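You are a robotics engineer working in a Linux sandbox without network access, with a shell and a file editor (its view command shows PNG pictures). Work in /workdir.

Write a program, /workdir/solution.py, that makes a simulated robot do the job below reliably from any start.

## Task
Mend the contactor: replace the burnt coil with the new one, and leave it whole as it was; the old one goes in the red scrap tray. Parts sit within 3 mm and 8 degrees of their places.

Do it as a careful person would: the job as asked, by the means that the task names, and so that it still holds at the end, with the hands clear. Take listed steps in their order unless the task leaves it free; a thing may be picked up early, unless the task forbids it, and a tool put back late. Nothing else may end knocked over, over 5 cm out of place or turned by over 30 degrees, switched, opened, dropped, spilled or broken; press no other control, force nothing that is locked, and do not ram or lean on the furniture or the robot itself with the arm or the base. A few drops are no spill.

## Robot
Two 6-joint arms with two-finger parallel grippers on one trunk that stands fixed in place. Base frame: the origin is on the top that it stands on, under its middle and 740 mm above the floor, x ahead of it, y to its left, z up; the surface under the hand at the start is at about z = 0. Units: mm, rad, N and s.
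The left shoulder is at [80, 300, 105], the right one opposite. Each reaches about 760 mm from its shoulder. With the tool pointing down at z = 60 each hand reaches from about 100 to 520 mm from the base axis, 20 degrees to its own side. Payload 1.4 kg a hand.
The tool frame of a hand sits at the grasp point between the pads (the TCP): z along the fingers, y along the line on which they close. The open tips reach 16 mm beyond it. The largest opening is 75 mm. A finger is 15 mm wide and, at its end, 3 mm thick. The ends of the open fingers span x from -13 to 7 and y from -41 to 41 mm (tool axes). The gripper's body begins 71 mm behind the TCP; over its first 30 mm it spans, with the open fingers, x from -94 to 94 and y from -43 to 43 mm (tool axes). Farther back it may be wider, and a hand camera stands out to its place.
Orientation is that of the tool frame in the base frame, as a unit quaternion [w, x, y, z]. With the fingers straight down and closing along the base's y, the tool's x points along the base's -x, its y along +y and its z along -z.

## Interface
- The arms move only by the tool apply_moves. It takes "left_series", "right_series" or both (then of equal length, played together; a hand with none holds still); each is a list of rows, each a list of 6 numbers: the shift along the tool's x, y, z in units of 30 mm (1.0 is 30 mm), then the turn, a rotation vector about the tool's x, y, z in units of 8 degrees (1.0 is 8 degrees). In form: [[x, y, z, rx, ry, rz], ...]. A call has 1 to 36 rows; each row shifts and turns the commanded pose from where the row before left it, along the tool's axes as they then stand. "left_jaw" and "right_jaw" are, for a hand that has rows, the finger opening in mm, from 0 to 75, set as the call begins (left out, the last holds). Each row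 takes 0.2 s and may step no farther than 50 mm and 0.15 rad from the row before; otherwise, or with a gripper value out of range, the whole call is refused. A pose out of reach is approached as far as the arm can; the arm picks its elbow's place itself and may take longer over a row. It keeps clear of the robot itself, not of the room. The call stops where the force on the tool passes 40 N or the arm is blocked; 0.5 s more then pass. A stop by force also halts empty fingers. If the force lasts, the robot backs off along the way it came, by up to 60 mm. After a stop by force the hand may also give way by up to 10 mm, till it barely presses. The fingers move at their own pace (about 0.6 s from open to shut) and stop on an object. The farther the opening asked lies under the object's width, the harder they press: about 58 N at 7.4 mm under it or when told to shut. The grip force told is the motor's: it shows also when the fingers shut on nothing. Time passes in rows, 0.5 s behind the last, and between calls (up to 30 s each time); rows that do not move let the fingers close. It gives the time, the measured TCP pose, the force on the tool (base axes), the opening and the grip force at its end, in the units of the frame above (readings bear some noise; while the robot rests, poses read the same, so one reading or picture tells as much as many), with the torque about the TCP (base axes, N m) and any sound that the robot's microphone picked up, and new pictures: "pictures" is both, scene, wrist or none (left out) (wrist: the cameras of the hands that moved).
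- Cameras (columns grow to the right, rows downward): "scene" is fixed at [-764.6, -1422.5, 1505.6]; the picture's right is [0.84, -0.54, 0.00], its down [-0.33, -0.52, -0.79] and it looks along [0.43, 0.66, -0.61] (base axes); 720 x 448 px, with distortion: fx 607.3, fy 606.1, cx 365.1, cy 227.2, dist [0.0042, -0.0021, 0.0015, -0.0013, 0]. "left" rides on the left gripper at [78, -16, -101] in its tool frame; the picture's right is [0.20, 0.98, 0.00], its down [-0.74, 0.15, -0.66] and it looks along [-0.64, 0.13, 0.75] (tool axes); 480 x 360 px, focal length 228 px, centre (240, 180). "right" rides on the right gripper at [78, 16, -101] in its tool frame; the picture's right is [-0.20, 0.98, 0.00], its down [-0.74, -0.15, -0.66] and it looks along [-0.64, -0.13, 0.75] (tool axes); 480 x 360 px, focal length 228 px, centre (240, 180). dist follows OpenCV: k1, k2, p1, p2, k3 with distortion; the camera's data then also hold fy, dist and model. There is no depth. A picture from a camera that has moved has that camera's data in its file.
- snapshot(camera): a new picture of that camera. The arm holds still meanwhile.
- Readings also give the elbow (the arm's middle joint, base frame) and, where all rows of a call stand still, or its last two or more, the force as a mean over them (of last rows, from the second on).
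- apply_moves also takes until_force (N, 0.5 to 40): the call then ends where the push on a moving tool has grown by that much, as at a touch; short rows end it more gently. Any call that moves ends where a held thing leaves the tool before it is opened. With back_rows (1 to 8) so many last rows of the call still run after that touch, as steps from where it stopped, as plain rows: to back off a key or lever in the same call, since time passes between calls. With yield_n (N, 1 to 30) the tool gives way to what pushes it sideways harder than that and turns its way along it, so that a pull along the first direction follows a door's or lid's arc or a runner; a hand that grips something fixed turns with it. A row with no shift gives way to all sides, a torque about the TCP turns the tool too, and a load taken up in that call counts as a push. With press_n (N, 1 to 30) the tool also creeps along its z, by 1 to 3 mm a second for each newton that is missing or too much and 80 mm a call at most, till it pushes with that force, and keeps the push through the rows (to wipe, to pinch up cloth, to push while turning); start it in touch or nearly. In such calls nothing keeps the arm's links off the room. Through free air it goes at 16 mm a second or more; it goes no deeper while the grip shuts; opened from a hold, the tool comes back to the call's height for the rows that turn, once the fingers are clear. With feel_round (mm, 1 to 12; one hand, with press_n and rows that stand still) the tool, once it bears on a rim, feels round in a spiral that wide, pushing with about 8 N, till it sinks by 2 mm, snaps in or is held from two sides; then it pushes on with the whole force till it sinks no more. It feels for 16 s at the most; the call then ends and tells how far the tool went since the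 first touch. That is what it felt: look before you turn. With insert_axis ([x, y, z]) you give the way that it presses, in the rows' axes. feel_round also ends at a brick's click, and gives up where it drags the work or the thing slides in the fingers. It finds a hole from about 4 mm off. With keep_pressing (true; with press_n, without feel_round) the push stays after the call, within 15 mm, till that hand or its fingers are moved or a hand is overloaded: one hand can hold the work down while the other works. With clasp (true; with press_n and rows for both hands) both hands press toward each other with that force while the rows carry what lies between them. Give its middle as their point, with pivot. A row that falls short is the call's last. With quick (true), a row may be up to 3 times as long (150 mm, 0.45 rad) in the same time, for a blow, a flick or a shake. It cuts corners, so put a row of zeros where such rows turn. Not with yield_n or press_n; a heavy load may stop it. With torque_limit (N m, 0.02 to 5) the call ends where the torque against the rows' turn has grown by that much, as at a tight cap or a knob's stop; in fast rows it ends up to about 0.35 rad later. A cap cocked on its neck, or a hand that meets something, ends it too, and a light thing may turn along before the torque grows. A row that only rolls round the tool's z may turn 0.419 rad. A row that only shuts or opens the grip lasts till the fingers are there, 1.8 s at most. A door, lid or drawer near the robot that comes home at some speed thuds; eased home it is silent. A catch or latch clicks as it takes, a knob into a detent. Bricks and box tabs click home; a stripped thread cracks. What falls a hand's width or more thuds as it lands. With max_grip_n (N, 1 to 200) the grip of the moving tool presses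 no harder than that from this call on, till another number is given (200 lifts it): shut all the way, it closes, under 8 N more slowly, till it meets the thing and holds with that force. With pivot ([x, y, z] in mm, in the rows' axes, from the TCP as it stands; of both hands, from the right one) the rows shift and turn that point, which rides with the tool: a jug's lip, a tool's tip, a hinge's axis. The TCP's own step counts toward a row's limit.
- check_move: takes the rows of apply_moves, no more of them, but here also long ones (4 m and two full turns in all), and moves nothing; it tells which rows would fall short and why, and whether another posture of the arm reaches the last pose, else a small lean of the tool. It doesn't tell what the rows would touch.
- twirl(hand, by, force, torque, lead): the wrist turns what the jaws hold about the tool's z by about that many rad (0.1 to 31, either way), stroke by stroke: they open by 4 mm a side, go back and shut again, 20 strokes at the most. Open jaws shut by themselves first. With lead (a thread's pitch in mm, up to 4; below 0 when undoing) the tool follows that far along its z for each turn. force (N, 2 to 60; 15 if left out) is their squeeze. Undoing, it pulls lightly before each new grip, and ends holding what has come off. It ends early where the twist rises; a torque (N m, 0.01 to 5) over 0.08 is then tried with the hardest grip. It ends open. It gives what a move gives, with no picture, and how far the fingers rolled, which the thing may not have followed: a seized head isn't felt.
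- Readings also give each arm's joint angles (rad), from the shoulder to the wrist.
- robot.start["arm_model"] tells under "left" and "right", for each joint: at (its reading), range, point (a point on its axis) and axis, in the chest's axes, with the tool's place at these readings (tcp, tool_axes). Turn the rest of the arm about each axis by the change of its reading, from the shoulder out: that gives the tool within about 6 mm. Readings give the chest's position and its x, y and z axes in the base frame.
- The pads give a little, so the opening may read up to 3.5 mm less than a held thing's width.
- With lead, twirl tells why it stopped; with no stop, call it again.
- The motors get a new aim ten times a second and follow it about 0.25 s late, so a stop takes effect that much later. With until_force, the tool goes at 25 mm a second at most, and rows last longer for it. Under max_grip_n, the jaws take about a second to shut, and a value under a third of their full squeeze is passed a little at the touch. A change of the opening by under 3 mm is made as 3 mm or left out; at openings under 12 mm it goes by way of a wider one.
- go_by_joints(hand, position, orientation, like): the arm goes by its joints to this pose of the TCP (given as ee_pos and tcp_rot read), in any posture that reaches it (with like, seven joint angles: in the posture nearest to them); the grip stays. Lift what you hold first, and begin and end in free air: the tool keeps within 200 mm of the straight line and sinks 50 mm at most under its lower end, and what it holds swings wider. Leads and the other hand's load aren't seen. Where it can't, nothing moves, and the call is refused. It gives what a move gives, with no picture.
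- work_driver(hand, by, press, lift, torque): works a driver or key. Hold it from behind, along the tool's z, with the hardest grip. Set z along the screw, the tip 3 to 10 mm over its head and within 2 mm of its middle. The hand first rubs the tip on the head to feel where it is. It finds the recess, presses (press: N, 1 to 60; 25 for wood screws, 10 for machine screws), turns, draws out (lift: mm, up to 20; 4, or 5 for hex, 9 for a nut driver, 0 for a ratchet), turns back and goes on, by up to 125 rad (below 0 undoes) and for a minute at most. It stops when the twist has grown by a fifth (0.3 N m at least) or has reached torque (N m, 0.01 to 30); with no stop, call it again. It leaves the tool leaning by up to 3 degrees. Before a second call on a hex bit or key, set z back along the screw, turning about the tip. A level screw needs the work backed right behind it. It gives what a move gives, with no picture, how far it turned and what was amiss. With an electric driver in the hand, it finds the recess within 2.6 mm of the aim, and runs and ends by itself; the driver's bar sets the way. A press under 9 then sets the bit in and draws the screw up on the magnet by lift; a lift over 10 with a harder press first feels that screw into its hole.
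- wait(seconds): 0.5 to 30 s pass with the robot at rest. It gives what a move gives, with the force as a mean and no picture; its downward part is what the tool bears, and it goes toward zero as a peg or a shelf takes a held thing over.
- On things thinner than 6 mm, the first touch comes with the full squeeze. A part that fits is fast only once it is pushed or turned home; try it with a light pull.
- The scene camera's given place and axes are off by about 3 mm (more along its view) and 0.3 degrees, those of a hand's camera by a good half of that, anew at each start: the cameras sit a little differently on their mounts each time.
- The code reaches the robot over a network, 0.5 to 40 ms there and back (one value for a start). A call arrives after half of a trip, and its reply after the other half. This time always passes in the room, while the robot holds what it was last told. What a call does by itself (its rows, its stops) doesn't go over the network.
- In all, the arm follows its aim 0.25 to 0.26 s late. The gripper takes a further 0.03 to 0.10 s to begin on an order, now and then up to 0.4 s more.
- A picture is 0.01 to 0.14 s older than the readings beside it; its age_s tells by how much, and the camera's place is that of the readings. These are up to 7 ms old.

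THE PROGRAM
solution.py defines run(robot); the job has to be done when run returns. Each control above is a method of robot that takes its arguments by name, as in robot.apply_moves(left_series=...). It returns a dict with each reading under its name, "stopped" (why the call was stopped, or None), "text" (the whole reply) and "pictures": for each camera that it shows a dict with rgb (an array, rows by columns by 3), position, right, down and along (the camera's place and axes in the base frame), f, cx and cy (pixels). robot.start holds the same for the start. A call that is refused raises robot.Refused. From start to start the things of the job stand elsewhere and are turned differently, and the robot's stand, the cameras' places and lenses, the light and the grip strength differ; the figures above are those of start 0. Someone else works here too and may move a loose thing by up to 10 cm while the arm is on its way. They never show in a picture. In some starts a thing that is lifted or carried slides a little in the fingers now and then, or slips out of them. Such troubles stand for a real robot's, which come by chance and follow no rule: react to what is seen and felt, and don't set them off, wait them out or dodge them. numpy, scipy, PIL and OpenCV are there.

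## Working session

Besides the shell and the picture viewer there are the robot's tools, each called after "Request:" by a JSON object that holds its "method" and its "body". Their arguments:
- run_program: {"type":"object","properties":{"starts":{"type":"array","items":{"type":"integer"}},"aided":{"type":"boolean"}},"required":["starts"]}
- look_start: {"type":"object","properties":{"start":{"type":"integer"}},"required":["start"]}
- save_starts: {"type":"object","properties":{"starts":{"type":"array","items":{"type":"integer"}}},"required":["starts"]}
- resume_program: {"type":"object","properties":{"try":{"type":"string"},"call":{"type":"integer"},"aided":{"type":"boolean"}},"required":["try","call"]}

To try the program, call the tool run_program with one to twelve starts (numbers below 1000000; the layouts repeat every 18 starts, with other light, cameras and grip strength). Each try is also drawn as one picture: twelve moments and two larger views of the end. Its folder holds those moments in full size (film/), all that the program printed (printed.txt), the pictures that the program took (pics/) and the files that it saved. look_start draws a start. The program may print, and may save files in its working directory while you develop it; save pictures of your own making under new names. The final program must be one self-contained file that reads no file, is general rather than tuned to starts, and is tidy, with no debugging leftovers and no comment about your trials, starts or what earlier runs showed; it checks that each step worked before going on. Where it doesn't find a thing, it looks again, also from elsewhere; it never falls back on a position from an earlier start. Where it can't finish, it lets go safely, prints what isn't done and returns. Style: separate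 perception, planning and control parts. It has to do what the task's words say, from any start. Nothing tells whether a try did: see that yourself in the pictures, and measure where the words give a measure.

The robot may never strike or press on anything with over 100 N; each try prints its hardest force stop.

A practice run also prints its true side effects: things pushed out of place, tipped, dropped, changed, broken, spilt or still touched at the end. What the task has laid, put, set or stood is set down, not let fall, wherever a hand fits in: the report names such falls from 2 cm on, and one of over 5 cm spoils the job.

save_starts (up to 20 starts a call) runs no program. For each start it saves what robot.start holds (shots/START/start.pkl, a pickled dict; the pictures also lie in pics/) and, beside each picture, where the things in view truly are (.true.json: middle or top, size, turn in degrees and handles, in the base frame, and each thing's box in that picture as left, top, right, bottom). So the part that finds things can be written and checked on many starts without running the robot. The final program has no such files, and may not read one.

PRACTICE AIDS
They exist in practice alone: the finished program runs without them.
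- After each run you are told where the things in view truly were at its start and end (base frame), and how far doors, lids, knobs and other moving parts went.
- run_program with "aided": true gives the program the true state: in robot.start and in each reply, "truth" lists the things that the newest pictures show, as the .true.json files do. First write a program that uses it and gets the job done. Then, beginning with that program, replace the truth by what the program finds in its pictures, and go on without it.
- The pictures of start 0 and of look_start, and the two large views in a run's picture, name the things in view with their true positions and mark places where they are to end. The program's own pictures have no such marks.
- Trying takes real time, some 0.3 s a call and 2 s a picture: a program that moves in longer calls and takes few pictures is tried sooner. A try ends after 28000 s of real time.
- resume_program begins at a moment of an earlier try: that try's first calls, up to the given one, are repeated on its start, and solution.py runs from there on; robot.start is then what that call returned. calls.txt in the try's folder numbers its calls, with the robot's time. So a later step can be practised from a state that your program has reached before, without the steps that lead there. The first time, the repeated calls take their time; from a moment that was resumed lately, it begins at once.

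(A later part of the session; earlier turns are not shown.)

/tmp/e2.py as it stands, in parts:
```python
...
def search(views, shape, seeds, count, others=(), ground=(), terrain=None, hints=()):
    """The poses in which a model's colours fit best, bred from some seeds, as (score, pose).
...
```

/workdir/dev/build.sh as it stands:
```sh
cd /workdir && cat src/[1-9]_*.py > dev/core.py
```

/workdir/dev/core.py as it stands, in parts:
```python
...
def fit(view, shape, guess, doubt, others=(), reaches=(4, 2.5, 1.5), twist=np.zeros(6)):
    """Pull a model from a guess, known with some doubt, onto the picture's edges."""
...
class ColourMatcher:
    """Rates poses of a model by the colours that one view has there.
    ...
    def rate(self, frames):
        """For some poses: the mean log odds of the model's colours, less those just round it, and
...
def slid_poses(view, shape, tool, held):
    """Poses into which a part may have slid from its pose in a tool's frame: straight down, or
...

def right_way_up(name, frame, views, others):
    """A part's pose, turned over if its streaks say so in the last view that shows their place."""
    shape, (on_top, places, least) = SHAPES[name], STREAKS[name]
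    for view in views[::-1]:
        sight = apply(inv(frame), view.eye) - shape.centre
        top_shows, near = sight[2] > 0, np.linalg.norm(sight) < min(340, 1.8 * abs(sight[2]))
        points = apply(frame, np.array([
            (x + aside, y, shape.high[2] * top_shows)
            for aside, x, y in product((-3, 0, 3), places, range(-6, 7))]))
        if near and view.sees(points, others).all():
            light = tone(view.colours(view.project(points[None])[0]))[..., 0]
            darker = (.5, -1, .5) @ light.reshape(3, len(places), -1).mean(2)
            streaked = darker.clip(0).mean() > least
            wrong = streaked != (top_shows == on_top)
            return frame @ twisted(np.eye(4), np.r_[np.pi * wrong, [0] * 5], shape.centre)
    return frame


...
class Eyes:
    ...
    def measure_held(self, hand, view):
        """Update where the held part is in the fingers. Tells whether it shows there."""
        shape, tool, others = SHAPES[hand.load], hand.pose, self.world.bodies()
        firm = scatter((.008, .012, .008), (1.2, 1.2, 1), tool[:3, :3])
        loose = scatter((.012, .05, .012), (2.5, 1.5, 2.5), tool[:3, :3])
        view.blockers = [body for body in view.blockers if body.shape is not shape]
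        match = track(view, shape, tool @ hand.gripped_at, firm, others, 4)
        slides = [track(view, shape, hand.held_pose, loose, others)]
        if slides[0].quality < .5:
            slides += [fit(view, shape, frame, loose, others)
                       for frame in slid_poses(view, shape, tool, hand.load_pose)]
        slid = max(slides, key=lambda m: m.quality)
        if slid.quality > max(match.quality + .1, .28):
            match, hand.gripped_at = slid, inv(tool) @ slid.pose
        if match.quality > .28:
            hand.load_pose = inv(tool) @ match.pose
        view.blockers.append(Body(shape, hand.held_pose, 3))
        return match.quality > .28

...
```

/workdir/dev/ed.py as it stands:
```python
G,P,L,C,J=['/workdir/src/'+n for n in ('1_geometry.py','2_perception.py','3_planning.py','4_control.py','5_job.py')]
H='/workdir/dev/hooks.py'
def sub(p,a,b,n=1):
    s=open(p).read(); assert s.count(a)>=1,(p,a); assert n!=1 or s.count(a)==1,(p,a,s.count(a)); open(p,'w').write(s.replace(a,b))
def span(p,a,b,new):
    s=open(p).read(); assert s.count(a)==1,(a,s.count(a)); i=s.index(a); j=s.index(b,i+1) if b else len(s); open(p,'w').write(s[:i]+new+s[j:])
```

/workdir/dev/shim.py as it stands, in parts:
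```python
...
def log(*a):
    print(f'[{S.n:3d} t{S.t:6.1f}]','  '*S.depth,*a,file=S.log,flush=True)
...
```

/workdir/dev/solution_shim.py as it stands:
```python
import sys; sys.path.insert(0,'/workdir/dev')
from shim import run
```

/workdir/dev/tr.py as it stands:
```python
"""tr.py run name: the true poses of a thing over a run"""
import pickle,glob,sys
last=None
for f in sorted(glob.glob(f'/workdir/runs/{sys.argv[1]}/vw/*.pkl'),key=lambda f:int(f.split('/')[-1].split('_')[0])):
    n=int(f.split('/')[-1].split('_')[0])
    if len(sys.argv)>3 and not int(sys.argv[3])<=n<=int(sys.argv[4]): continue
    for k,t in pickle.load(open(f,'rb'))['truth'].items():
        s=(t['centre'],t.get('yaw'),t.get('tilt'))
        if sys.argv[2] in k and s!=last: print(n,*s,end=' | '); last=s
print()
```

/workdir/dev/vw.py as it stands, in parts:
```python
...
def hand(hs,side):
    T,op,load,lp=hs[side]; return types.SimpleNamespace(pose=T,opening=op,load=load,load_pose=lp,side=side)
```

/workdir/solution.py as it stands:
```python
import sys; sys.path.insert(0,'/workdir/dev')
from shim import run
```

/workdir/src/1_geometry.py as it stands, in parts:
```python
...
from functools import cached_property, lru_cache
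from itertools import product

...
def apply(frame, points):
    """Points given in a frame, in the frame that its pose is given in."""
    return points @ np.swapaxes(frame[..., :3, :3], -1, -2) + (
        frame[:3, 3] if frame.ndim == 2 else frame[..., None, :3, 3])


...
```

```bash
cd /workdir/dev; export OMP_NUM_THREADS=1 OPENBLAS_NUM_THREADS=1; sed -n 1,40p ../src/1_geometry.py; cat > t3.py <<'E'
from ed import *
sub(P,'''def right_way_up(name''','''def borne_out(view, shape, frame, matches):
    """Those matches that lie near a pose, or whose colours fit better than they do there."""
    frames = np.array([frame, *(match.pose for match in matches)])
    rates = ColourMatcher(view, shape, (), ()).rate(frames)[0]
    middles = apply(frames, shape.centre[None])[:, 0]
    likely = (rates > rates[0] + .08) | (np.linalg.norm(middles - middles[0], axis=1) < 12)
    return list(compress(matches, likely[1:]))


def right_way_up(name''')
sub(P,'''            slides += [fit(view, shape, frame, loose, others)
                       for frame in slid_poses(view, shape, tool, hand.load_pose)]
''','''            slides += borne_out(view, shape, match.pose, [
                fit(view, shape, frame, loose, others)
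                for frame in slid_poses(view, shape, tool, hand.load_pose)])
''')
sub(G,'from itertools import product','from itertools import compress, product')
E
python t3.py; sh build.sh; python heldcheck.py 033_start110:116 032_start88:107 033_start109:84 032_start101:176; grep -v "> \|snapshot\|move \|view " ../runs/033_start119/log.txt | awk -F'[][t]' '$2>160 && $2<260' | cut -c1-200; python tr.py 033_start119 "red scrap tray"; python tr.py 033_start119 "steel armature"
```

```text
"""Mend the contactor: swap its burnt coil for the new one and scrap the burnt one.

Things are found by matching their models to pictures, and the same pictures
correct the arms' readings. The file has five parts: geometry and models,
perception, planning, control, and the job. Units are mm, rad and N; a pose is
a 4 x 4 matrix, in the base frame unless another is named.
"""
from collections import namedtuple
from contextlib import suppress
from copy import copy
from functools import cached_property, lru_cache
from itertools import product

import cv2
import numpy as np
from scipy.spatial import ConvexHull, cKDTree
from scipy.spatial.transform import Rotation


class Trouble(Exception):
    """A step did not work out. The weight tells how much of the job's patience that costs."""

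    def __init__(self, message, weight=1):
        super().__init__(message)
        self.weight = weight


# =============================================================================
# Geometry and models
# =============================================================================

def rot(vector):
    """Rotation matrices of rotation vectors."""
    return Rotation.from_rotvec(vector).as_matrix()


def rotvec(matrix):
    """Rotation vectors of rotation matrices."""
    return Rotation.from_matrix(matrix).as_rotvec()

033_start110/vw/116_right.pkl burnt coil True SLID ['0.34/206', '0.45/210'] [0.2 2.1 0. ] [ 0.1 -0.6 -3.9] err [-2.4  2.8  1.7] tilt 1.6 true 1
032_start88/vw/107_right.pkl burnt coil True SLID ['0.28/217', '0.34/213'] [-0.4 -0.1  0.1] [ 3.4 -0.  21.1] err [ 0.5 -0.1  0.2] tilt 0.2 true 0
033_start109/vw/084_left.pkl armature True SLID ['0.40/98', '0.44/98'] [ 0.4 -2.1  0.3] [ 3.6 -0.5 13.6] err [ 0.3 -0.5  0.9] tilt 1.6 true 1
032_start101/vw/176_right.pkl new coil True SLID ['0.21/311', '0.27/314'] [-0.1 -0.3 -0.1] [ 5.9 -0.3 24.4] err [1.5 0.6 2.2] tilt 0.5 true 0
[161 t 314.7]          locate armature standing r25 merit 6.0 score 2.34 q 0.75 n 119 [  66.02 -503.5     4.01] yaw 119.5 tilt 0.7 up [-0.01  0.    1.  ] ERR [-3.3  3.   3.1] yaw -0.6 0.5s
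[161 t 314.7]          locate armature standing r159 merit 6.0 score 2.34 q 0.75 n 119 [  66.03 -503.52    3.99] yaw 119.5 tilt 0.7 up [-0.01  0.    1.  ] ERR [-3.3  2.9  3.1] yaw -0.6 0.6s
[166 t 321.8]      refine armature q 0.75 n 138 rel [ 0.97  0.25 -0.83] [-0.02 -0.42  0.75] ERR [-2.6  2.3  2.3] yaw 0.2
[170 t 327.0]      held armature True q 0.76 n 102 change [-0.25 -0.16  0.01] [-0.11 -1.03 -0.08] rel [-116.24 -300.8    33.69] [ -0.55  -1.13 -59.14] ERR [-1.4  1.4  2.8] yaw 0.9
[171 t 330.2]          TROUBLE Trouble('the armature slipped out of the fingers')
[181 t 344.1]    locate scrap tray standing r40 merit 6.8 score 2.65 q 0.85 n 175 [ 204.35 -473.84   -1.09] yaw -1.0 tilt 0.6 up [-0.01  0.    1.  ] ERR [ 1.7  0.7 -1.1] yaw -0.1 1.9s
[181 t 344.1]    locate scrap tray standing r129 merit 7.0 score 2.69 q 0.88 n 173 [ 203.35 -474.2    -5.92] yaw -1.0 tilt 0.9 up [-0.01  0.01  1.  ] ERR [ 0.7  0.1 -5.9] yaw -0.1 2.0s
[181 t 344.1]    locate armature fallen r228 merit 6.0 score 4.13 q 0.66 n 261 [  77.36 -462.16   25.88] yaw 13.1 tilt 4.1 up [-0.06 -0.04 -1.  ] ERR [-0.4  1.7  2.8] yaw -1.0 4.4s
[181 t 344.1]    locate carton fallen r69 merit -9.0 score -9.00 q 0.00 n 0 [0. 0. 0.] yaw 0.0 tilt 0.0 up [0. 0. 1.]  1.5s
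[181 t 344.1]          transfers ['armature', 'bench'] 2 plans 1.6s
[181 t 344.1]            plan cost 58.1 right w58 grip-tilt 162 bench target [247.1   55.79  18.3 ] yaw 180.0 tilt 64.2
[181 t 344.1]            plan cost 62.3 right w58 grip-tilt 162 bench target [177.11  95.78  18.3 ] yaw 90.0 tilt 64.2
[185 t 362.2]          locate armature fallen r28 merit 6.1 score 5.48 q 0.63 n 429 [  74.87 -458.39   25.54] yaw 13.7 tilt 5.7 up [-0.07 -0.07 -1.  ] ERR [-3.2  5.6  2.5] yaw -0.4 3.6s
[190 t 371.1]      refine armature q 0.61 n 184 rel [-1.64  0.15 -0.67] [ 0.23 -0.28 -0.05] ERR [-4.7  5.   3.3] yaw -0.4
[193 t 376.0]      TROUBLE Trouble('the fingers met something on their way round the armature')
[203 t 387.7]    locate scrap tray standing r40 merit 6.6 score 2.50 q 0.76 n 258 [ 202.43 -473.6    -5.08] yaw -0.3 tilt 2.0 up [0.01 0.03 1.  ] ERR [-0.7  0.2 -5.1] yaw 0.6 1.6s
[203 t 387.7]    locate scrap tray standing r129 merit 6.6 score 2.70 q 0.76 n 258 [ 202.42 -473.57   -5.03] yaw -0.3 tilt 2.0 up [0.01 0.03 1.  ] ERR [-0.8  0.2 -5. ] yaw 0.6 1.9s
[203 t 387.7]    locate armature fallen r228 merit 5.6 score 3.54 q 0.58 n 265 [  75.74 -460.02   28.54] yaw 15.3 tilt 3.2 up [-0.01 -0.05 -1.  ] ERR [-2.7  3.   5.5] yaw 0.2 4.7s
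[203 t 387.7]    locate carton fallen r69 merit -9.0 score -9.00 q 0.00 n 0 [0. 0. 0.] yaw 0.0 tilt 0.0 up [0. 0. 1.]  1.0s
[203 t 387.7]          transfers ['armature', 'bench'] 2 plans 0.4s
[203 t 387.7]            plan cost 58.1 right w58 grip-tilt 162 bench target [247.11  55.8   18.3 ] yaw 180.0 tilt 64.2
[203 t 387.7]            plan cost 62.5 right w58 grip-tilt 162 bench target [177.12  95.8   18.3 ] yaw 90.0 tilt 64.2
[206 t 403.5]          locate armature fallen r28 merit 5.7 score 5.24 q 0.58 n 426 [  75.05 -457.54   29.51] yaw 15.4 tilt 3.6 up [-0.02 -0.06 -1.  ] ERR [-3.5  5.5  6.4] yaw 0.3 3.6s
[209 t 409.7]      refine armature q 0.55 n 181 rel [-0.06  0.25  0.1 ] [-0.05 -0.68  0.01] ERR [-3.7  5.2  6.3] yaw 0.4
[212 t 413.4]      refine armature q 0.55 n 193 rel [-0.21  0.22  2.08] [ 0.54 -1.69  0.29] ERR [-4.2  5.   4.3] yaw 0.2
[219 t 422.6]      held armature TrueSLID q 0.50 n 164 change [-7.21 -1.75  0.29] [-0.33  0.83  2.57] rel [-105.01 -259.57   49.66] [171.63  23.76  -4.53] ERR [-3.4  6.1  7.7] yaw 0.6
[222 t 437.8]      held armature True q 0.51 n 127 change [-0.19  0.18 -0.11] [-0.13 -0.77 -0.22] rel [ 57.04 257.68  41.22] [  -0.01 -153.69  -93.22] ERR [ 0.  -0.5  4.1] yaw 0.1
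[222 t 437.8]        bare True 0/1458 of 1458
[230 t 449.7]        locate armature fallen r28 merit 2.3 score 0.72 q 0.32 n 167 [249.87  87.59   2.16] yaw 178.2 tilt 89.2 up [ 0.    1.   -0.01] ERR [ 0.4 27.8 -8. ] yaw 0.1 1.3s
[230 t 449.7]        TROUBLE Trouble('the armature does not show where it should')
[242 t 477.3]    locate contact carrier standing r40 merit 5.6 score 2.63 q 0.60 n 180 [161.13 -54.31  -0.34] yaw 29.5 tilt 0.1 up [ 0. -0.  1.] ERR [ 0.7 -0.5 -1.1] yaw -0.6 1.7s
[242 t 477.3]    locate contact carrier standing r129 merit 5.6 score 2.56 q 0.61 n 179 [161.2  -54.21  -0.24] yaw 29.5 tilt 0.1 up [ 0. -0.  1.] ERR [ 0.8 -0.4 -1. ] yaw -0.6 1.4s
[242 t 477.3]    locate armature fallen r228 merit 5.3 score 2.84 q 0.53 n 213 [250.26  61.1   13.17] yaw 178.0 tilt 89.9 up [ 0.  1. -0.] ERR [1.2 1.4 3.1] yaw -0.1 4.0s
[242 t 477.3]    locate carton fallen r69 merit -9.0 score -9.00 q 0.00 n 0 [0. 0. 0.] yaw 0.0 tilt 0.0 up [0. 0. 1.]  0.5s
[242 t 477.3]          transfers ['armature', 'bench'] 4 plans 0.2s
[242 t 477.3]            plan cost 22.3 left w58 grip-tilt 48 bench target [213.89  95.74   2.72] yaw 90.0 tilt 16.5
[242 t 477.3]            plan cost 24.7 left w58 grip-tilt 48 bench target [278.62  38.47   2.72] yaw -30.0 tilt 16.5
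[246 t 498.5]          locate armature fallen r28 merit 5.7 score 3.53 q 0.58 n 395 [250.1   59.48  10.24] yaw 178.3 tilt 89.5 up [0.   1.   0.01] ERR [ 0.8 -0.1  0.3] yaw 0.2 3.5s
[251 t 507.5]      refine armature q 0.65 n 183 rel [-0.15 -0.6   0.39] [-0.36  0.51 -0.22] ERR [ 0.7  0.4 -0.2] yaw 0.7
[254 t 511.4]      refine armature q 0.71 n 152 rel [0.03 0.69 1.08] [ 0.4  -1.34  0.43] ERR [0.9 1.4 0.4] yaw -0.6
0 [220.0, -470.0, 20.0] -90.0 0 | 361 [216.0, -470.0, 20.0] -89.0 0 | 
39 [199.0, -200.0, 67.0] -90.0 0 | 89 [197.0, -201.0, 95.0] -90.0 1 | 91 [88.0, -505.0, 35.0] -149.0 2 | 99 [87.0, -504.0, 12.0] -149.0 0 | 170 [85.0, -502.0, 42.0] -150.0 1 | 177 [94.0, -461.0, 12.0] 105.0 180 | 199 [95.0, -460.0, 12.0] 106.0 180 | 219 [98.0, -467.0, 31.0] 105.0 177 | 222 [257.0, 68.0, 32.0] -90.0 121 | 230 [258.0, 76.0, 10.0] -91.0 90 | 262 [256.0, 77.0, 40.0] 106.0 89 | 264 [216.0, 103.0, 33.0] 1.0 19 | 273 [226.0, 97.0, 12.0] -4.0 0 | 294 [226.0, 94.0, 36.0] -4.0 2 | 296 [197.0, -201.0, 91.0] -90.0 1 | 298 [202.0, -200.0, 90.0] -90.0 0 | 300 [202.0, -201.0, 74.0] -90.0 0 | 304 [201.0, -200.0, 67.0] -90.0 0 | 
```

```bash
cd /workdir/dev; export OMP_NUM_THREADS=1 OPENBLAS_NUM_THREADS=1; cat > t.py <<'E'
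import re,glob,numpy as np,collections
np.set_printoptions(precision=1,suppress=True,linewidth=200)
import sys
E=collections.defaultdict(list); last=collections.defaultdict(list); sinks=collections.defaultdict(list)
for f in sorted(glob.glob('/workdir/runs/'+sys.argv[1]+'/log.txt')):
    infit=False
    for l in open(f):
        if '> fit_in' in l: infit=True; z=None; n=0
        if infit and '> sink' in l: n+=1
        if infit and ('> release' in l or 'TROUBLE' in l):
            infit=False
            if 'release' in l: last[name].append(z); sinks[name].append(n)
        m=re.search(r'held (.*) True.* rel \[([^\]]*)\].*ERR \[([^\]]*)\]',l)
        if infit and m:
            name=m[1]; E[name].append([float(x) for x in m[3].split()]); z=float(m[2].split()[2])
for k in E: print(k,np.mean(E[k],0),np.std(E[k],0),'seated z',np.array(last[k]),'sinks',sinks[k])
E
cp t.py fitck.py; python fitck.py '033_*'; python unused.py; awk 'length>100{print FILENAME": "FNR}' core.py; cp core.py ../solution.py; cp core.py core_034.py; rm -rf ../runs/033_*/pics
```

```text
new coil [-0.2  0.1  0.5] [0.4 0.4 0.6] seated z [31.7 32.1 31.8 31.8 31.8 32.3 32.1 31.5 31.9 31.8 31.6 32.1] sinks [2, 2, 2, 2, 2, 2, 2, 2, 2, 2, 2, 2]
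armature [-1.2  0.3  0.6] [1.2 0.5 1.7] seated z [55.5 55.1 56.2 53.4 57.3 57.  57.  58.  56.9 58.2 56.9 56.5] sinks [2, 2, 2, 2, 2, 2, 2, 4, 2, 2, 2, 3]
contact carrier [ 0.2 -0.1 -1.2] [0.4 0.3 0.4] seated z [70.9 71.2 70.6 70.7 72.1 71.  70.7 70.9 70.9 70.7 70.9 70.3] sinks [2, 2, 2, 2, 2, 2, 2, 2, 2, 2, 2, 3]
cover [-0.5  0.   0.4] [1.1 0.5 1.1] seated z [27.7 27.9 27.7 28.3 27.9 27.8 28.7 27.4 27.6 27.3 27.8] sinks [3, 3, 3, 3, 3, 3, 4, 3, 3, 3, 3]
def run
```

Request:
{"method": "run_program", "body": {"starts": [126,127,128,129,130,131,132,133,134,135,136,137]}}

```text
start 126: the program ran to its end; ended at 488 s after 273 calls; force stops 0; side effects: none; picture: runs/034_start126/film.png
truly, at the start (base frame, mm): new coil middle [80.0, 145.0, 15.0], turned 36.0 degrees; contactor cover middle [300.0, 50.0, 70.0], turned -90.0 degrees; red scrap tray top [320.0, -220.0, 3.0], turned -90.0 degrees; red scrap tray middle [320.0, -220.0, 20.0], turned -90.0 degrees; contactor leaflet middle [512.0, -45.0, 133.0], turned -89.0 degrees; parts box middle [620.0, -420.0, 25.0], turned -96.0 degrees
truly, at the end (base frame, mm): contact carrier middle [299.0, 50.0, 91.0], turned -90.0 degrees; contactor cover middle [300.0, 50.0, 70.0], turned -90.0 degrees; burnt coil middle [321.0, -219.0, 18.0], turned -1.0 degrees; red scrap tray top [320.0, -220.0, 3.0], turned -90.0 degrees; red scrap tray middle [320.0, -220.0, 20.0], turned -90.0 degrees
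Done: the contactor is whole with its new coil, the burnt one is in the scrap tray.

start 127: the program ran to its end; ended at 470 s after 261 calls; force stops 0; side effects: none; picture: runs/034_start127/film.png
truly, at the start (base frame, mm): new coil middle [299.0, 238.0, 15.0], turned -8.0 degrees; contact carrier middle [300.0, 50.0, 91.0], turned -90.0 degrees; contactor cover middle [300.0, 50.0, 70.0], turned -90.0 degrees; red scrap tray middle [320.0, -220.0, 20.0], turned -90.0 degrees; contactor leaflet middle [544.0, 97.0, 133.0], turned -91.0 degrees; parts box middle [620.0, -420.0, 25.0], turned -96.0 degrees
truly, at the end (base frame, mm): contact carrier middle [300.0, 50.0, 91.0], turned -90.0 degrees; contactor cover middle [300.0, 50.0, 70.0], turned -90.0 degrees; burnt coil middle [322.0, -219.0, 18.0], turned -1.0 degrees; red scrap tray top [320.0, -220.0, 3.0], turned -90.0 degrees; red scrap tray middle [320.0, -220.0, 20.0], turned -90.0 degrees; parts box middle [620.0, -420.0, 25.0], turned -96.0 degrees
Done: the contactor is whole with its new coil, the burnt one is in the scrap tray.

start 128: the program ran to its end; ended at 577 s after 317 calls; force stops 0; side effects: none; picture: runs/034_start128/film.png
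truly, at the start (base frame, mm): new coil middle [165.0, 163.0, 15.0], turned 65.0 degrees; contact carrier middle [350.0, 100.0, 91.0], turned -90.0 degrees; contactor cover middle [350.0, 100.0, 70.0], turned -90.0 degrees; red scrap tray top [370.0, -170.0, 3.0], turned -90.0 degrees; red scrap tray middle [370.0, -170.0, 20.0], turned -90.0 degrees; contactor leaflet middle [580.0, 220.0, 133.0], turned -96.0 degrees; parts box middle [670.0, -370.0, 25.0], turned -96.0 degrees
truly, at the end (base frame, mm): contact carrier middle [349.0, 101.0, 91.0], turned -90.0 degrees; contactor cover middle [350.0, 100.0, 70.0], turned -90.0 degrees; burnt coil middle [366.0, -171.0, 18.0], turned 179.0 degrees; red scrap tray top [370.0, -170.0, 3.0], turned -90.0 degrees; red scrap tray middle [370.0, -170.0, 20.0], turned -90.0 degrees; contactor leaflet middle [580.0, 220.0, 133.0], turned -96.0 degrees
Trouble: the burnt coil slipped out of the fingers.
Trouble: the right arm cannot go where it should.
Done: the contactor is whole with its new coil, the burnt one is in the scrap tray.

start 129: the program ran to its end; ended at 498 s after 279 calls; force stops 0; side effects: none; picture: runs/034_start129/film.png
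truly, at the start (base frame, mm): new coil middle [231.0, 180.0, 15.0], turned -43.0 degrees; contact carrier middle [300.0, 50.0, 91.0], turned -90.0 degrees; contactor cover middle [300.0, 50.0, 70.0], turned -90.0 degrees; red scrap tray top [320.0, -220.0, 3.0], turned -90.0 degrees; red scrap tray middle [320.0, -220.0, 20.0], turned -90.0 degrees; parts box middle [620.0, -420.0, 25.0], turned -96.0 degrees; contactor leaflet middle [535.0, -32.0, 133.0], turned -86.0 degrees
truly, at the end (base frame, mm): contact carrier middle [301.0, 50.0, 91.0], turned -90.0 degrees; contactor cover middle [300.0, 50.0, 70.0], turned -90.0 degrees; burnt coil middle [324.0, -219.0, 18.0], turned 0.0 degrees; red scrap tray top [320.0, -220.0, 3.0], turned -90.0 degrees; red scrap tray middle [320.0, -220.0, 20.0], turned -90.0 degrees; parts box middle [620.0, -420.0, 25.0], turned -96.0 degrees
Done: the contactor is whole with its new coil, the burnt one is in the scrap tray.

start 130: the program ran to its end; ended at 522 s after 275 calls; force stops 0; side effects: none; picture: runs/034_start130/film.png
truly, at the start (base frame, mm): new coil middle [272.0, 71.0, 15.0], turned 152.0 degrees; contact carrier middle [250.0, -100.0, 91.0], turned -90.0 degrees; contactor cover middle [250.0, -100.0, 70.0], turned -90.0 degrees; red scrap tray top [270.0, -370.0, 3.0], turned -90.0 degrees; red scrap tray middle [270.0, -370.0, 20.0], turned -90.0 degrees; contactor leaflet middle [497.0, -126.0, 133.0], turned -89.0 degrees; parts box middle [570.0, -570.0, 25.0], turned -96.0 degrees
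truly, at the end (base frame, mm): contact carrier middle [249.0, -99.0, 91.0], turned -90.0 degrees; contactor cover middle [250.0, -100.0, 70.0], turned -90.0 degrees; burnt coil middle [278.0, -372.0, 18.0], turned 180.0 degrees; red scrap tray top [270.0, -370.0, 3.0], turned -90.0 degrees; red scrap tray middle [270.0, -370.0, 20.0], turned -90.0 degrees; contactor leaflet middle [497.0, -126.0, 133.0], turned -89.0 degrees; parts box middle [570.0, -570.0, 25.0], turned -96.0 degrees
Done: the contactor is whole with its new coil, the burnt one is in the scrap tray.

start 131: the program ran to its end; ended at 466 s after 262 calls; force stops 0; side effects: none; picture: runs/034_start131/film.png
truly, at the start (base frame, mm): new coil middle [231.0, -16.0, 15.0], turned 168.0 degrees; contact carrier middle [300.0, -150.0, 91.0], turned -90.0 degrees; contactor cover middle [300.0, -150.0, 70.0], turned -90.0 degrees; red scrap tray top [320.0, -420.0, 3.0], turned -90.0 degrees; red scrap tray middle [320.0, -420.0, 20.0], turned -90.0 degrees; contactor leaflet middle [529.0, -67.0, 133.0], turned -84.0 degrees; parts box middle [620.0, -620.0, 25.0], turned -96.0 degrees
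truly, at the end (base frame, mm): new coil middle [301.0, -150.0, 46.0], turned 90.0 degrees; contact carrier middle [301.0, -149.0, 91.0], turned -90.0 degrees; contactor cover middle [300.0, -150.0, 70.0], turned -90.0 degrees; burnt coil middle [318.0, -422.0, 18.0], turned -180.0 degrees; red scrap tray top [320.0, -420.0, 3.0], turned -90.0 degrees; red scrap tray middle [320.0, -420.0, 20.0], turned -90.0 degrees
Done: the contactor is whole with its new coil, the burnt one is in the scrap tray.

start 132: the program ran to its end; ended at 1126 s after 582 calls; force stops 0; side effects: none; picture: runs/034_start132/film.png
truly, at the start (base frame, mm): new coil middle [230.0, 217.0, 15.0], turned -135.0 degrees; contactor cover middle [300.0, 50.0, 70.0], turned -90.0 degrees; red scrap tray top [320.0, -220.0, 3.0], turned -90.0 degrees; red scrap tray middle [320.0, -220.0, 20.0], turned -90.0 degrees; parts box middle [620.0, -420.0, 25.0], turned -96.0 degrees; contactor leaflet middle [543.0, 8.0, 133.0], turned -84.0 degrees
truly, at the end (base frame, mm): contact carrier middle [299.0, 51.0, 91.0], turned -90.0 degrees; contactor cover middle [300.0, 50.0, 70.0], turned -90.0 degrees; burnt coil middle [320.0, -219.0, 18.0], turned 0.0 degrees; red scrap tray top [320.0, -220.0, 3.0], turned -90.0 degrees; red scrap tray middle [320.0, -220.0, 20.0], turned -90.0 degrees; parts box middle [620.0, -420.0, 25.0], turned -96.0 degrees
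Trouble: the cover slipped out of the fingers.
Trouble: the armature slipped out of the fingers.
Trouble: the armature slipped out of the fingers.
Trouble: the armature slipped out of the fingers.
Trouble: the left arm cannot go where it should.
Trouble: the cover slipped out of the fingers.
Trouble: the cover slipped out of the fingers.
Trouble: the cover slipped out of the fingers.
Done: the contactor is whole with its new coil, the burnt one is in the scrap tray.

start 133: the program ran to its end; ended at 826 s after 441 calls; force stops 0; side effects: none; picture: runs/034_start133/film.png
truly, at the start (base frame, mm): new coil middle [20.0, 88.0, 15.0], turned -23.0 degrees; contactor cover middle [200.0, -50.0, 70.0], turned -90.0 degrees; red scrap tray top [220.0, -320.0, 3.0], turned -90.0 degrees; red scrap tray middle [220.0, -320.0, 20.0], turned -90.0 degrees; contactor leaflet middle [461.0, -98.0, 133.0], turned -93.0 degrees; parts box middle [520.0, -520.0, 25.0], turned -96.0 degrees; spray bottle middle [730.0, 50.0, 255.0], turned 90.0 degrees; duct cover middle [820.0, 300.0, 123.0], turned 90.0 degrees
truly, at the end (base frame, mm): new coil middle [201.0, -50.0, 46.0], turned 90.0 degrees; steel armature middle [200.0, -50.0, 67.0], turned 90.0 degrees; contact carrier middle [200.0, -50.0, 91.0], turned -90.0 degrees; contactor cover middle [200.0, -50.0, 70.0], turned -90.0 degrees; burnt coil middle [219.0, -322.0, 18.0], turned -179.0 degrees; red scrap tray top [220.0, -320.0, 3.0], turned -90.0 degrees; red scrap tray middle [220.0, -320.0, 20.0], turned -90.0 degrees; parts box middle [520.0, -520.0, 25.0], turned -96.0 degrees; contactor leaflet middle [461.0, -98.0, 133.0], turned -93.0 degrees
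Trouble: the armature slipped out of the fingers.
Trouble: the armature slipped out of the fingers.
Trouble: the cover slipped out of the fingers.
Done: the contactor is whole with its new coil, the burnt one is in the scrap tray.

start 134: the program ran to its end; ended at 862 s after 437 calls; force stops 0; side effects: none; picture: runs/034_start134/film.png
truly, at the start (base frame, mm): new coil middle [114.0, -54.0, 15.0], turned 103.0 degrees; contactor cover middle [247.0, -106.0, 70.0], turned -45.0 degrees; red scrap tray top [453.0, -283.0, 3.0], turned -45.0 degrees; red scrap tray middle [453.0, -283.0, 20.0], turned -45.0 degrees; spray bottle middle [552.0, 339.0, 255.0], turned 135.0 degrees; duct cover middle [438.0, 580.0, 123.0], turned 135.0 degrees; contactor leaflet middle [467.0, 36.0, 133.0], turned -43.0 degrees; spray bottle trigger middle [577.0, 313.0, 345.0], turned to -0.0 degrees (shut 0.0, open 20.0); parts box middle [806.0, -212.0, 25.0], turned -51.0 degrees
truly, at the end (base frame, mm): new coil middle [248.0, -106.0, 46.0], turned 135.0 degrees; steel armature middle [248.0, -106.0, 67.0], turned 135.0 degrees; contact carrier middle [248.0, -106.0, 91.0], turned -45.0 degrees; contactor cover middle [247.0, -106.0, 70.0], turned -45.0 degrees; burnt coil middle [451.0, -287.0, 18.0], turned -135.0 degrees; red scrap tray top [453.0, -283.0, 3.0], turned -45.0 degrees; spray bottle middle [552.0, 339.0, 255.0], turned 135.0 degrees; red scrap tray middle [453.0, -283.0, 20.0], turned -45.0 degrees; sponge middle [191.0, 757.0, 136.0]; spray bottle trigger middle [577.0, 313.0, 345.0], turned to -0.0 degrees (shut 0.0, open 20.0)
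truly, parts that move: spray bottle trigger turns from 0 (shut) to 20 (open) degrees: -0 at the start, -0 to -0 on the way, -0 at the end
Trouble: the contact carrier slipped out of the fingers.
Trouble: the armature slipped out of the fingers.
Trouble: the armature slipped out of the fingers.
Trouble: the fingers met something on their way round the contact carrier.
Done: the contactor is whole with its new coil, the burnt one is in the scrap tray.

start 135: the program ran to its end; ended at 495 s after 280 calls; force stops 0; side effects: none; picture: runs/034_start135/film.png
truly, at the start (base frame, mm): new coil middle [295.0, 204.0, 15.0], turned -98.0 degrees; contact carrier middle [300.0, 50.0, 91.0], turned -90.0 degrees; contactor cover middle [300.0, 50.0, 70.0], turned -90.0 degrees; red scrap tray middle [320.0, -220.0, 20.0], turned -90.0 degrees; contactor leaflet middle [543.0, 134.0, 133.0], turned -97.0 degrees; parts box middle [620.0, -420.0, 25.0], turned -96.0 degrees
truly, at the end (base frame, mm): contact carrier middle [301.0, 50.0, 91.0], turned -90.0 degrees; contactor cover middle [300.0, 50.0, 70.0], turned -90.0 degrees; burnt coil middle [321.0, -220.0, 18.0], turned -1.0 degrees; red scrap tray top [320.0, -220.0, 3.0], turned -90.0 degrees; red scrap tray middle [320.0, -220.0, 20.0], turned -90.0 degrees; contactor leaflet middle [543.0, 134.0, 133.0], turned -97.0 degrees; parts box middle [620.0, -420.0, 25.0], turned -96.0 degrees
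Done: the contactor is whole with its new coil, the burnt one is in the scrap tray.

start 136: the program ran to its end; ended at 490 s after 270 calls; force stops 0; side effects: none; picture: runs/034_start136/film.png
truly, at the start (base frame, mm): new coil middle [280.0, 196.0, 15.0], turned 151.0 degrees; contact carrier middle [300.0, 50.0, 91.0], turned -90.0 degrees; contactor cover middle [300.0, 50.0, 70.0], turned -90.0 degrees; red scrap tray middle [320.0, -220.0, 20.0], turned -90.0 degrees; contactor leaflet middle [557.0, 70.0, 133.0], turned -94.0 degrees; parts box middle [620.0, -420.0, 25.0], turned -96.0 degrees
truly, at the end (base frame, mm): contact carrier middle [301.0, 50.0, 91.0], turned -90.0 degrees; contactor cover middle [300.0, 50.0, 70.0], turned -90.0 degrees; burnt coil middle [321.0, -220.0, 18.0], turned -2.0 degrees; red scrap tray top [320.0, -220.0, 3.0], turned -90.0 degrees; red scrap tray middle [320.0, -220.0, 20.0], turned -90.0 degrees; parts box middle [620.0, -420.0, 25.0], turned -96.0 degrees
Done: the contactor is whole with its new coil, the burnt one is in the scrap tray.

start 137: the program ran to its end; ended at 525 s after 300 calls; force stops 0; side effects: none; picture: runs/034_start137/film.png
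truly, at the start (base frame, mm): new coil middle [302.0, 33.0, 15.0], turned 118.0 degrees; contactor cover middle [200.0, -200.0, 70.0], turned -90.0 degrees; red scrap tray top [220.0, -470.0, 3.0], turned -90.0 degrees; contactor leaflet middle [455.0, -173.0, 133.0], turned -91.0 degrees; red scrap tray middle [220.0, -470.0, 20.0], turned -90.0 degrees; parts box middle [520.0, -670.0, 25.0], turned -96.0 degrees; duct cover middle [820.0, 150.0, 123.0], turned 90.0 degrees
truly, at the end (base frame, mm): new coil middle [200.0, -200.0, 46.0], turned 90.0 degrees; steel armature middle [201.0, -199.0, 67.0], turned -90.0 degrees; contactor cover middle [200.0, -200.0, 70.0], turned -90.0 degrees; burnt coil middle [228.0, -473.0, 18.0], turned -177.0 degrees; red scrap tray top [220.0, -470.0, 3.0], turned -90.0 degrees; red scrap tray middle [220.0, -470.0, 20.0], turned -90.0 degrees; contactor leaflet middle [455.0, -173.0, 133.0], turned -91.0 degrees; parts box middle [520.0, -670.0, 25.0], turned -96.0 degrees
Done: the contactor is whole with its new coil, the burnt one is in the scrap tray.
```

View /workdir/runs/034_start132/film.png

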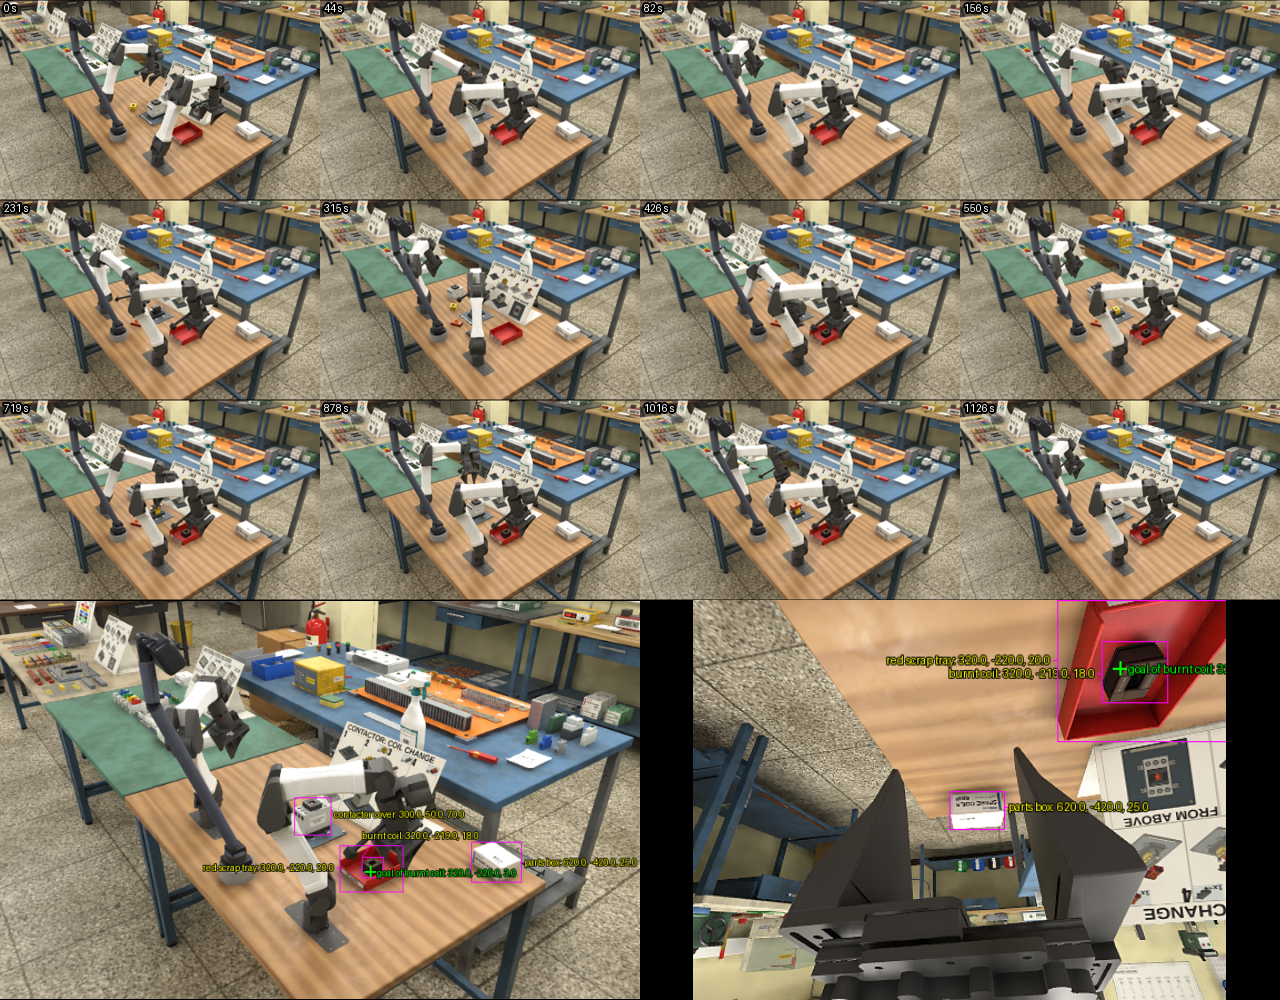

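```bash
cd /workdir/runs; ls 034_start132; ls 034_start132/pics | head -5; ls 034_start132/pics | wc -l; head -5 034_start132/calls.txt | cut -c1-300; grep -n -i "left the tool\|slip" 034_start132/calls.txt | cut -c1-200; cat ../src/4_control.py
```

```text
calls.txt
film
film.png
pics
printed.txt
solution.py
000_left.json
000_left.png
000_right.json
000_right.png
000_scene.json
256
1 6.6 s apply_moves
2 9.6 s apply_moves
3 9.6 s snapshot
4 9.7 s snapshot
5 9.7 s snapshot


# =============================================================================
# Control
# =============================================================================

class Hand:
    """One arm and its gripper. Postures and poses are true ones, not the motors' readings."""

    FRICTION = np.radians([.26, .5, .5, .4, .4, .38])   # how far a command has to lead its joint
    LANDING = np.radians(.12)                           # how far off a joint comes to rest
    WEIGHTS = np.array([45, 45, 45, 1, 1, .4])          # what counts in a pose's error
    STIFFNESS = np.array([8, 8, 8, 1, 1, 1]) * 1e4      # of the joints, in N mm a rad

    def __init__(self, robot, side, calibration):
        self.robot, self.side, self.calibration = robot, side, calibration
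        self.arm = Kinematics(robot.start, side)
        self.heard = ''
        self._read(robot.start)
        camera = reported_camera(robot.start['pictures'][side])
        self.mount = inv(self.arm.tool(self.reading)) @ camera
        self.command = self.reading
        self.friction, self.sag = self.FRICTION, np.zeros(6)   # both are learnt from each move
        self.load, self.load_width = None, 0
        self.load_pose = self.gripped_at = None   # in the tool frame: now, and when last held firm

    def _read(self, reply):
        self.reading = np.array(reply[f'{self.side}_joint angles'])[JOINTS]
        self.opening = reply[f'{self.side}_grip_width']
        self.squeeze = reply[f'{self.side}_finger_force']
        self.force = np.array(reply[f'{self.side}_force'])
        self.heard += str(reply.get('heard') or '')

    @property
    def joints(self):
        return self.reading + self.calibration.joint_errors(self.side)

    @property
    def pose(self):
        return self.arm.tool(self.joints)

    @property
    def held_pose(self):
        return self.pose @ self.load_pose

    @property
    def slipped(self):
        """Whether the part that it took has left the fingers."""
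        return self.load is not None and self.opening < self.load_width - 5

    def bodies(self, slack, joints=None):
        """The arm, the gripper and what it holds, as they are or in another posture."""
        joints = self.joints if joints is None else joints
        tool = self.arm.tool(joints)
        bodies = [Body(self.arm.links(joints), slack=slack),
                  Body(gripper_shape(round(self.opening)), tool, slack)]
        if self.load is not None:
            bodies.append(Body(SHAPES[self.load], tool @ self.load_pose, slack + 1))
        return bodies

    # ---- talking to the robot

    def _rows(self, commands):
        tools = self.arm.tool(np.array([self.command, *commands]))
        steps = inv(tools[:-1]) @ tools[1:]
        return np.c_[steps[:, :3, 3] / 30, rotvec(steps[:, :3, :3]) / np.radians(8)].tolist()

    def _paced(self, commands, pace):
        """Commands respaced into rows of at most pace mm, which start and end gently."""
        commands = np.array([self.command, *commands])
        rows = np.array(self._rows(commands[1:]))
        effort = np.maximum(np.linalg.norm(rows[:, :3], axis=1) * 30 / pace,
                            np.linalg.norm(rows[:, 3:], axis=1) * 1.3)
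        marks = np.r_[0, np.cumsum(effort + 1e-9)]
        count = int(marks[-1]) + 3
        speeds = np.minimum(1, np.minimum(np.arange(count), np.arange(count)[::-1]) / 3 + 1 / 3)
        at = np.cumsum(speeds) / speeds.sum() * marks[-1]
        return np.transpose([np.interp(at, marks, joint) for joint in commands.T])

    def _send(self, commands, **options):
        """Play commands, row by row. Tells whether they ran to their end."""
        commands = np.array([*commands, commands[-1]])
        for first in range(0, len(commands), 36):
            batch, before = commands[first:first + 36], self.reading
            series = {f'{self.side}_series': self._rows(batch)}
            try:
                reply = self.robot.apply_moves(**series, **options)
            except self.robot.Refused as refusal:
                raise Trouble(f'a move was refused: {refusal}') from refusal
            self._read(reply)
            self.calibration.loosen(self.side, np.abs(self.reading - before))
            short = 'out of reach' in reply['text']
            self.command = self.reading if reply['stopped'] or short else batch[-1]
            if self.slipped:
                raise Trouble(f'the {self.load} slipped out of the fingers')
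            if short:
                raise Trouble(f'the {self.side} arm cannot go where it should')
            if reply['stopped']:
                return False
        return True

    def can_follow(self, path):
        """Whether the robot finds nothing in the way of its arm along a path."""
        commands = path[np.linspace(0, len(path) - 1, min(len(path), 30)).astype(int)]
        rows = self._rows(commands - self.calibration.joint_errors(self.side))
        reply = self.robot.check_move(**{f'{self.side}_series': rows})
        return 'would fall short' not in reply['text']

    # ---- moving through free air

    def follow(self, path, pace):
        """Follow a path, leading each joint by its friction. Tells whether nothing stopped it."""
        path = np.array([self.reading, *path - self.calibration.joint_errors(self.side)])
        leads = [np.zeros(6)]
        for step in np.diff(path, axis=0):
            leads.append(np.clip(leads[-1] + 5 * step / self.friction, -1, 1))
        commands = path[1:] + self.sag + leads[1:] * self.friction
        if not self._send(self._paced(commands, pace)):
            return False
        turned = np.abs(self.reading - path[0])
        telling = (np.abs(leads[-1]) > .95) & (turned > .003)
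        error = (path[-1] - self.reading).clip(-.01, .01) * telling
        self.sag = self.sag + error * np.where(turned.max() > .15, .55, .3)
        self.friction = np.clip(self.friction + .12 * error * leads[-1],
                                .6 * self.FRICTION, 1.8 * self.FRICTION)
        return True

    def line(self, target):
        """The postures on the straight way to a tool pose."""
        start = self.pose
        twist = twist_between(start, target, start[:3, 3])
        count = int(np.linalg.norm(twist[3:]) / 2 + np.linalg.norm(twist[:3]) / .02) + 1
        path, room = self.arm.solve(np.array(
            [twisted(start, twist * i / count, start[:3, 3]) for i in range(1, count + 1)]))
        if room.min() < 0:
            raise Trouble(f'the {self.side} arm does not reach there')
        return path

    def error(self, target):
        """The weighted twist to a tool pose, about the held part's foot or the grasp point."""
        point = (self.pose if self.load is None else self.held_pose)[:3, 3]
        return twist_between(self.pose, target, point) * self.WEIGHTS, point

    def miss(self, target):
        return np.linalg.norm(self.error(target)[0])

    def nudge(self, target):
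        """Make a small correction with few joints, as each one that moves lands a little off."""
        (error, point), (_, points, axes) = self.error(target), self.arm.chain(self.joints)
        effects = (np.c_[axes, np.cross(axes, point - points)] * self.WEIGHTS).T
        choices = []
        for used in list(product((0, 1), repeat=6))[1:]:
            step = np.linalg.lstsq(effects * used, error, rcond=1e-6)[0]
            left, spread = effects @ step - error, self.LANDING * effects * used
            choices.append((np.sum(left ** 2) + np.sum(spread ** 2), step))
        step = min(choices, key=lambda choice: choice[0])[1]
        step = np.sign(step) * np.maximum(np.abs(step), 1.3 * self.LANDING) * (np.abs(step) > 1e-4)
        self.follow(self.joints + step[None], 6)

    def go(self, target, tolerance=2., pace=14):
        """Go straight to a tool pose, and correct till the readings agree."""
        for _ in range(4):
            if self.miss(target) < tolerance:
                break
            if self.miss(target) < 4:
                self.nudge(target)
            elif not self.follow(self.line(target), pace):
                raise Trouble(f'the {self.side} hand met something')

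    def rise(self, tool, height, stride=200):
        """Draw back from a tool pose as far toward a height as the arm can, stride by stride."""
        start = np.linalg.norm(self.pose[:3, 3] - tool[:3, 3])
        while height > start and self.arm.solve(backed(tool, height))[1] < .02:
            height -= 5
        strides = int(np.ceil(max(0, height - start) / stride))
        for back in np.linspace(start, height, strides + 1)[1:]:
            self.go(backed(tool, back), 3 if stride < 50 else 6, 8 if stride < 50 else 14)

    # ---- moving in touch

    def push(self, *offset):
        """Shift the command, whether or not the hand follows. Gives how far the hand has sunk."""
        height = self.pose[2, 3]
        command, room = self.arm.solve(upright(*offset) @ self.arm.tool(self.command))
        if room < 0:
            raise Trouble(f'the {self.side} arm does not reach there')
        if not self._send(self._paced([command], 6)):
            raise Trouble(f'the {self.side} hand met something hard')
        return height - self.pose[2, 3]

    def press(self, force):
        """Load the joints so that they press straight down on the held part, and do not cock it."""
        _, points, axes = self.arm.chain(self.joints)
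        torques = np.cross(axes, self.held_pose[:3, 3] - points) @ (0, 0, -force)
        self._send(self._paced([self.reading + self.sag + torques / self.STIFFNESS], 8))

    def feel_down(self, target):
        """Go down to a tool pose, in steps too short for the soft arm to press hard on anything.

        Tells whether the way was free."""
        for _ in range(16):
            steps = max(1, int(np.ceil((self.pose[2, 3] - target[2, 3]) / 16)))
            path, habits = np.array_split(self.line(target), steps)[0], (self.sag, self.friction)
            stopped = not self.follow(path, 5)
            lag = self.pose[2, 3] - self.arm.tool(path[-1])[2, 3]
            if stopped or lag > 4 and self.push(0, 0, -5) < 1.5:
                self.sag, self.friction = habits
                return False
            if steps == 1:
                return True
        return False

    def set_down(self, target):
        """Go down to a tool pose, and on till the hand stays behind its command.

        Tells whether it does: what it holds then rests on something."""
        if not self.feel_down(target):
            return True
        lag = 0
        for _ in range(8):
            lag += 4 - self.push(0, 0, -4)
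            if lag >= 5:
                return True
        return False

    def unsnap(self):
        """Pull the held part up harder and harder, giving way to the sides, till it comes off."""
        height, self.heard = self.pose[2, 3], ''
        for _ in range(18):
            self.push(*(self.force[:2] / 2).clip(-2, 2), 4)
            if 'pop' in self.heard or self.pose[2, 3] > height + 10:
                return
            if self.force[2] < -34:
                break
        name = self.load
        self.release()
        raise Trouble(f'the {name} does not come off')

    def snap(self):
        """Press the held part down harder and harder. Tells whether its catches took."""
        for force in range(12, 33, 4):
            self.press(force)
            if 'snap' in self.heard or 'click' in self.heard:
                return True
        return False

    def relax(self):
        """Stop pushing, and stay there."""
        self._send(self._paced([self.reading + self.sag], 6))

    # ---- the fingers

    def set_jaw(self, opening):
        self._send([self.command] * 3, **{f'{self.side}_jaw': float(opening)})

    def grasp(self, name, frame, grip):
        """Close on a part at a pose, which that centres and squares between the pads."""
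        self.set_jaw(grip.width - 10)
        if abs(self.opening - grip.width + 1) > 3.5 or self.squeeze < 8:
            raise Trouble(f'the fingers did not close on the {name}')
        held = inv(self.pose) @ frame
        _, across, _, middle = (held @ grip.pose)[:3].T
        square = np.r_[np.cross(across * np.sign(across[1]), (0, 1, 0)), 0, -middle[1], 0]
        self.load, self.load_width = name, self.opening
        self.load_pose = self.gripped_at = twisted(held, square, middle)

    def release(self):
        """Open the fingers. Gives the pose in which the part was left."""
        self.relax()
        frame, self.load = self.held_pose, None
        self.set_jaw(jaw_gap(self.load_width + 1))
        return frame
```

```bash
cd /workdir; cp dev/solution_shim.py solution.py
```

```text
(no output)
```

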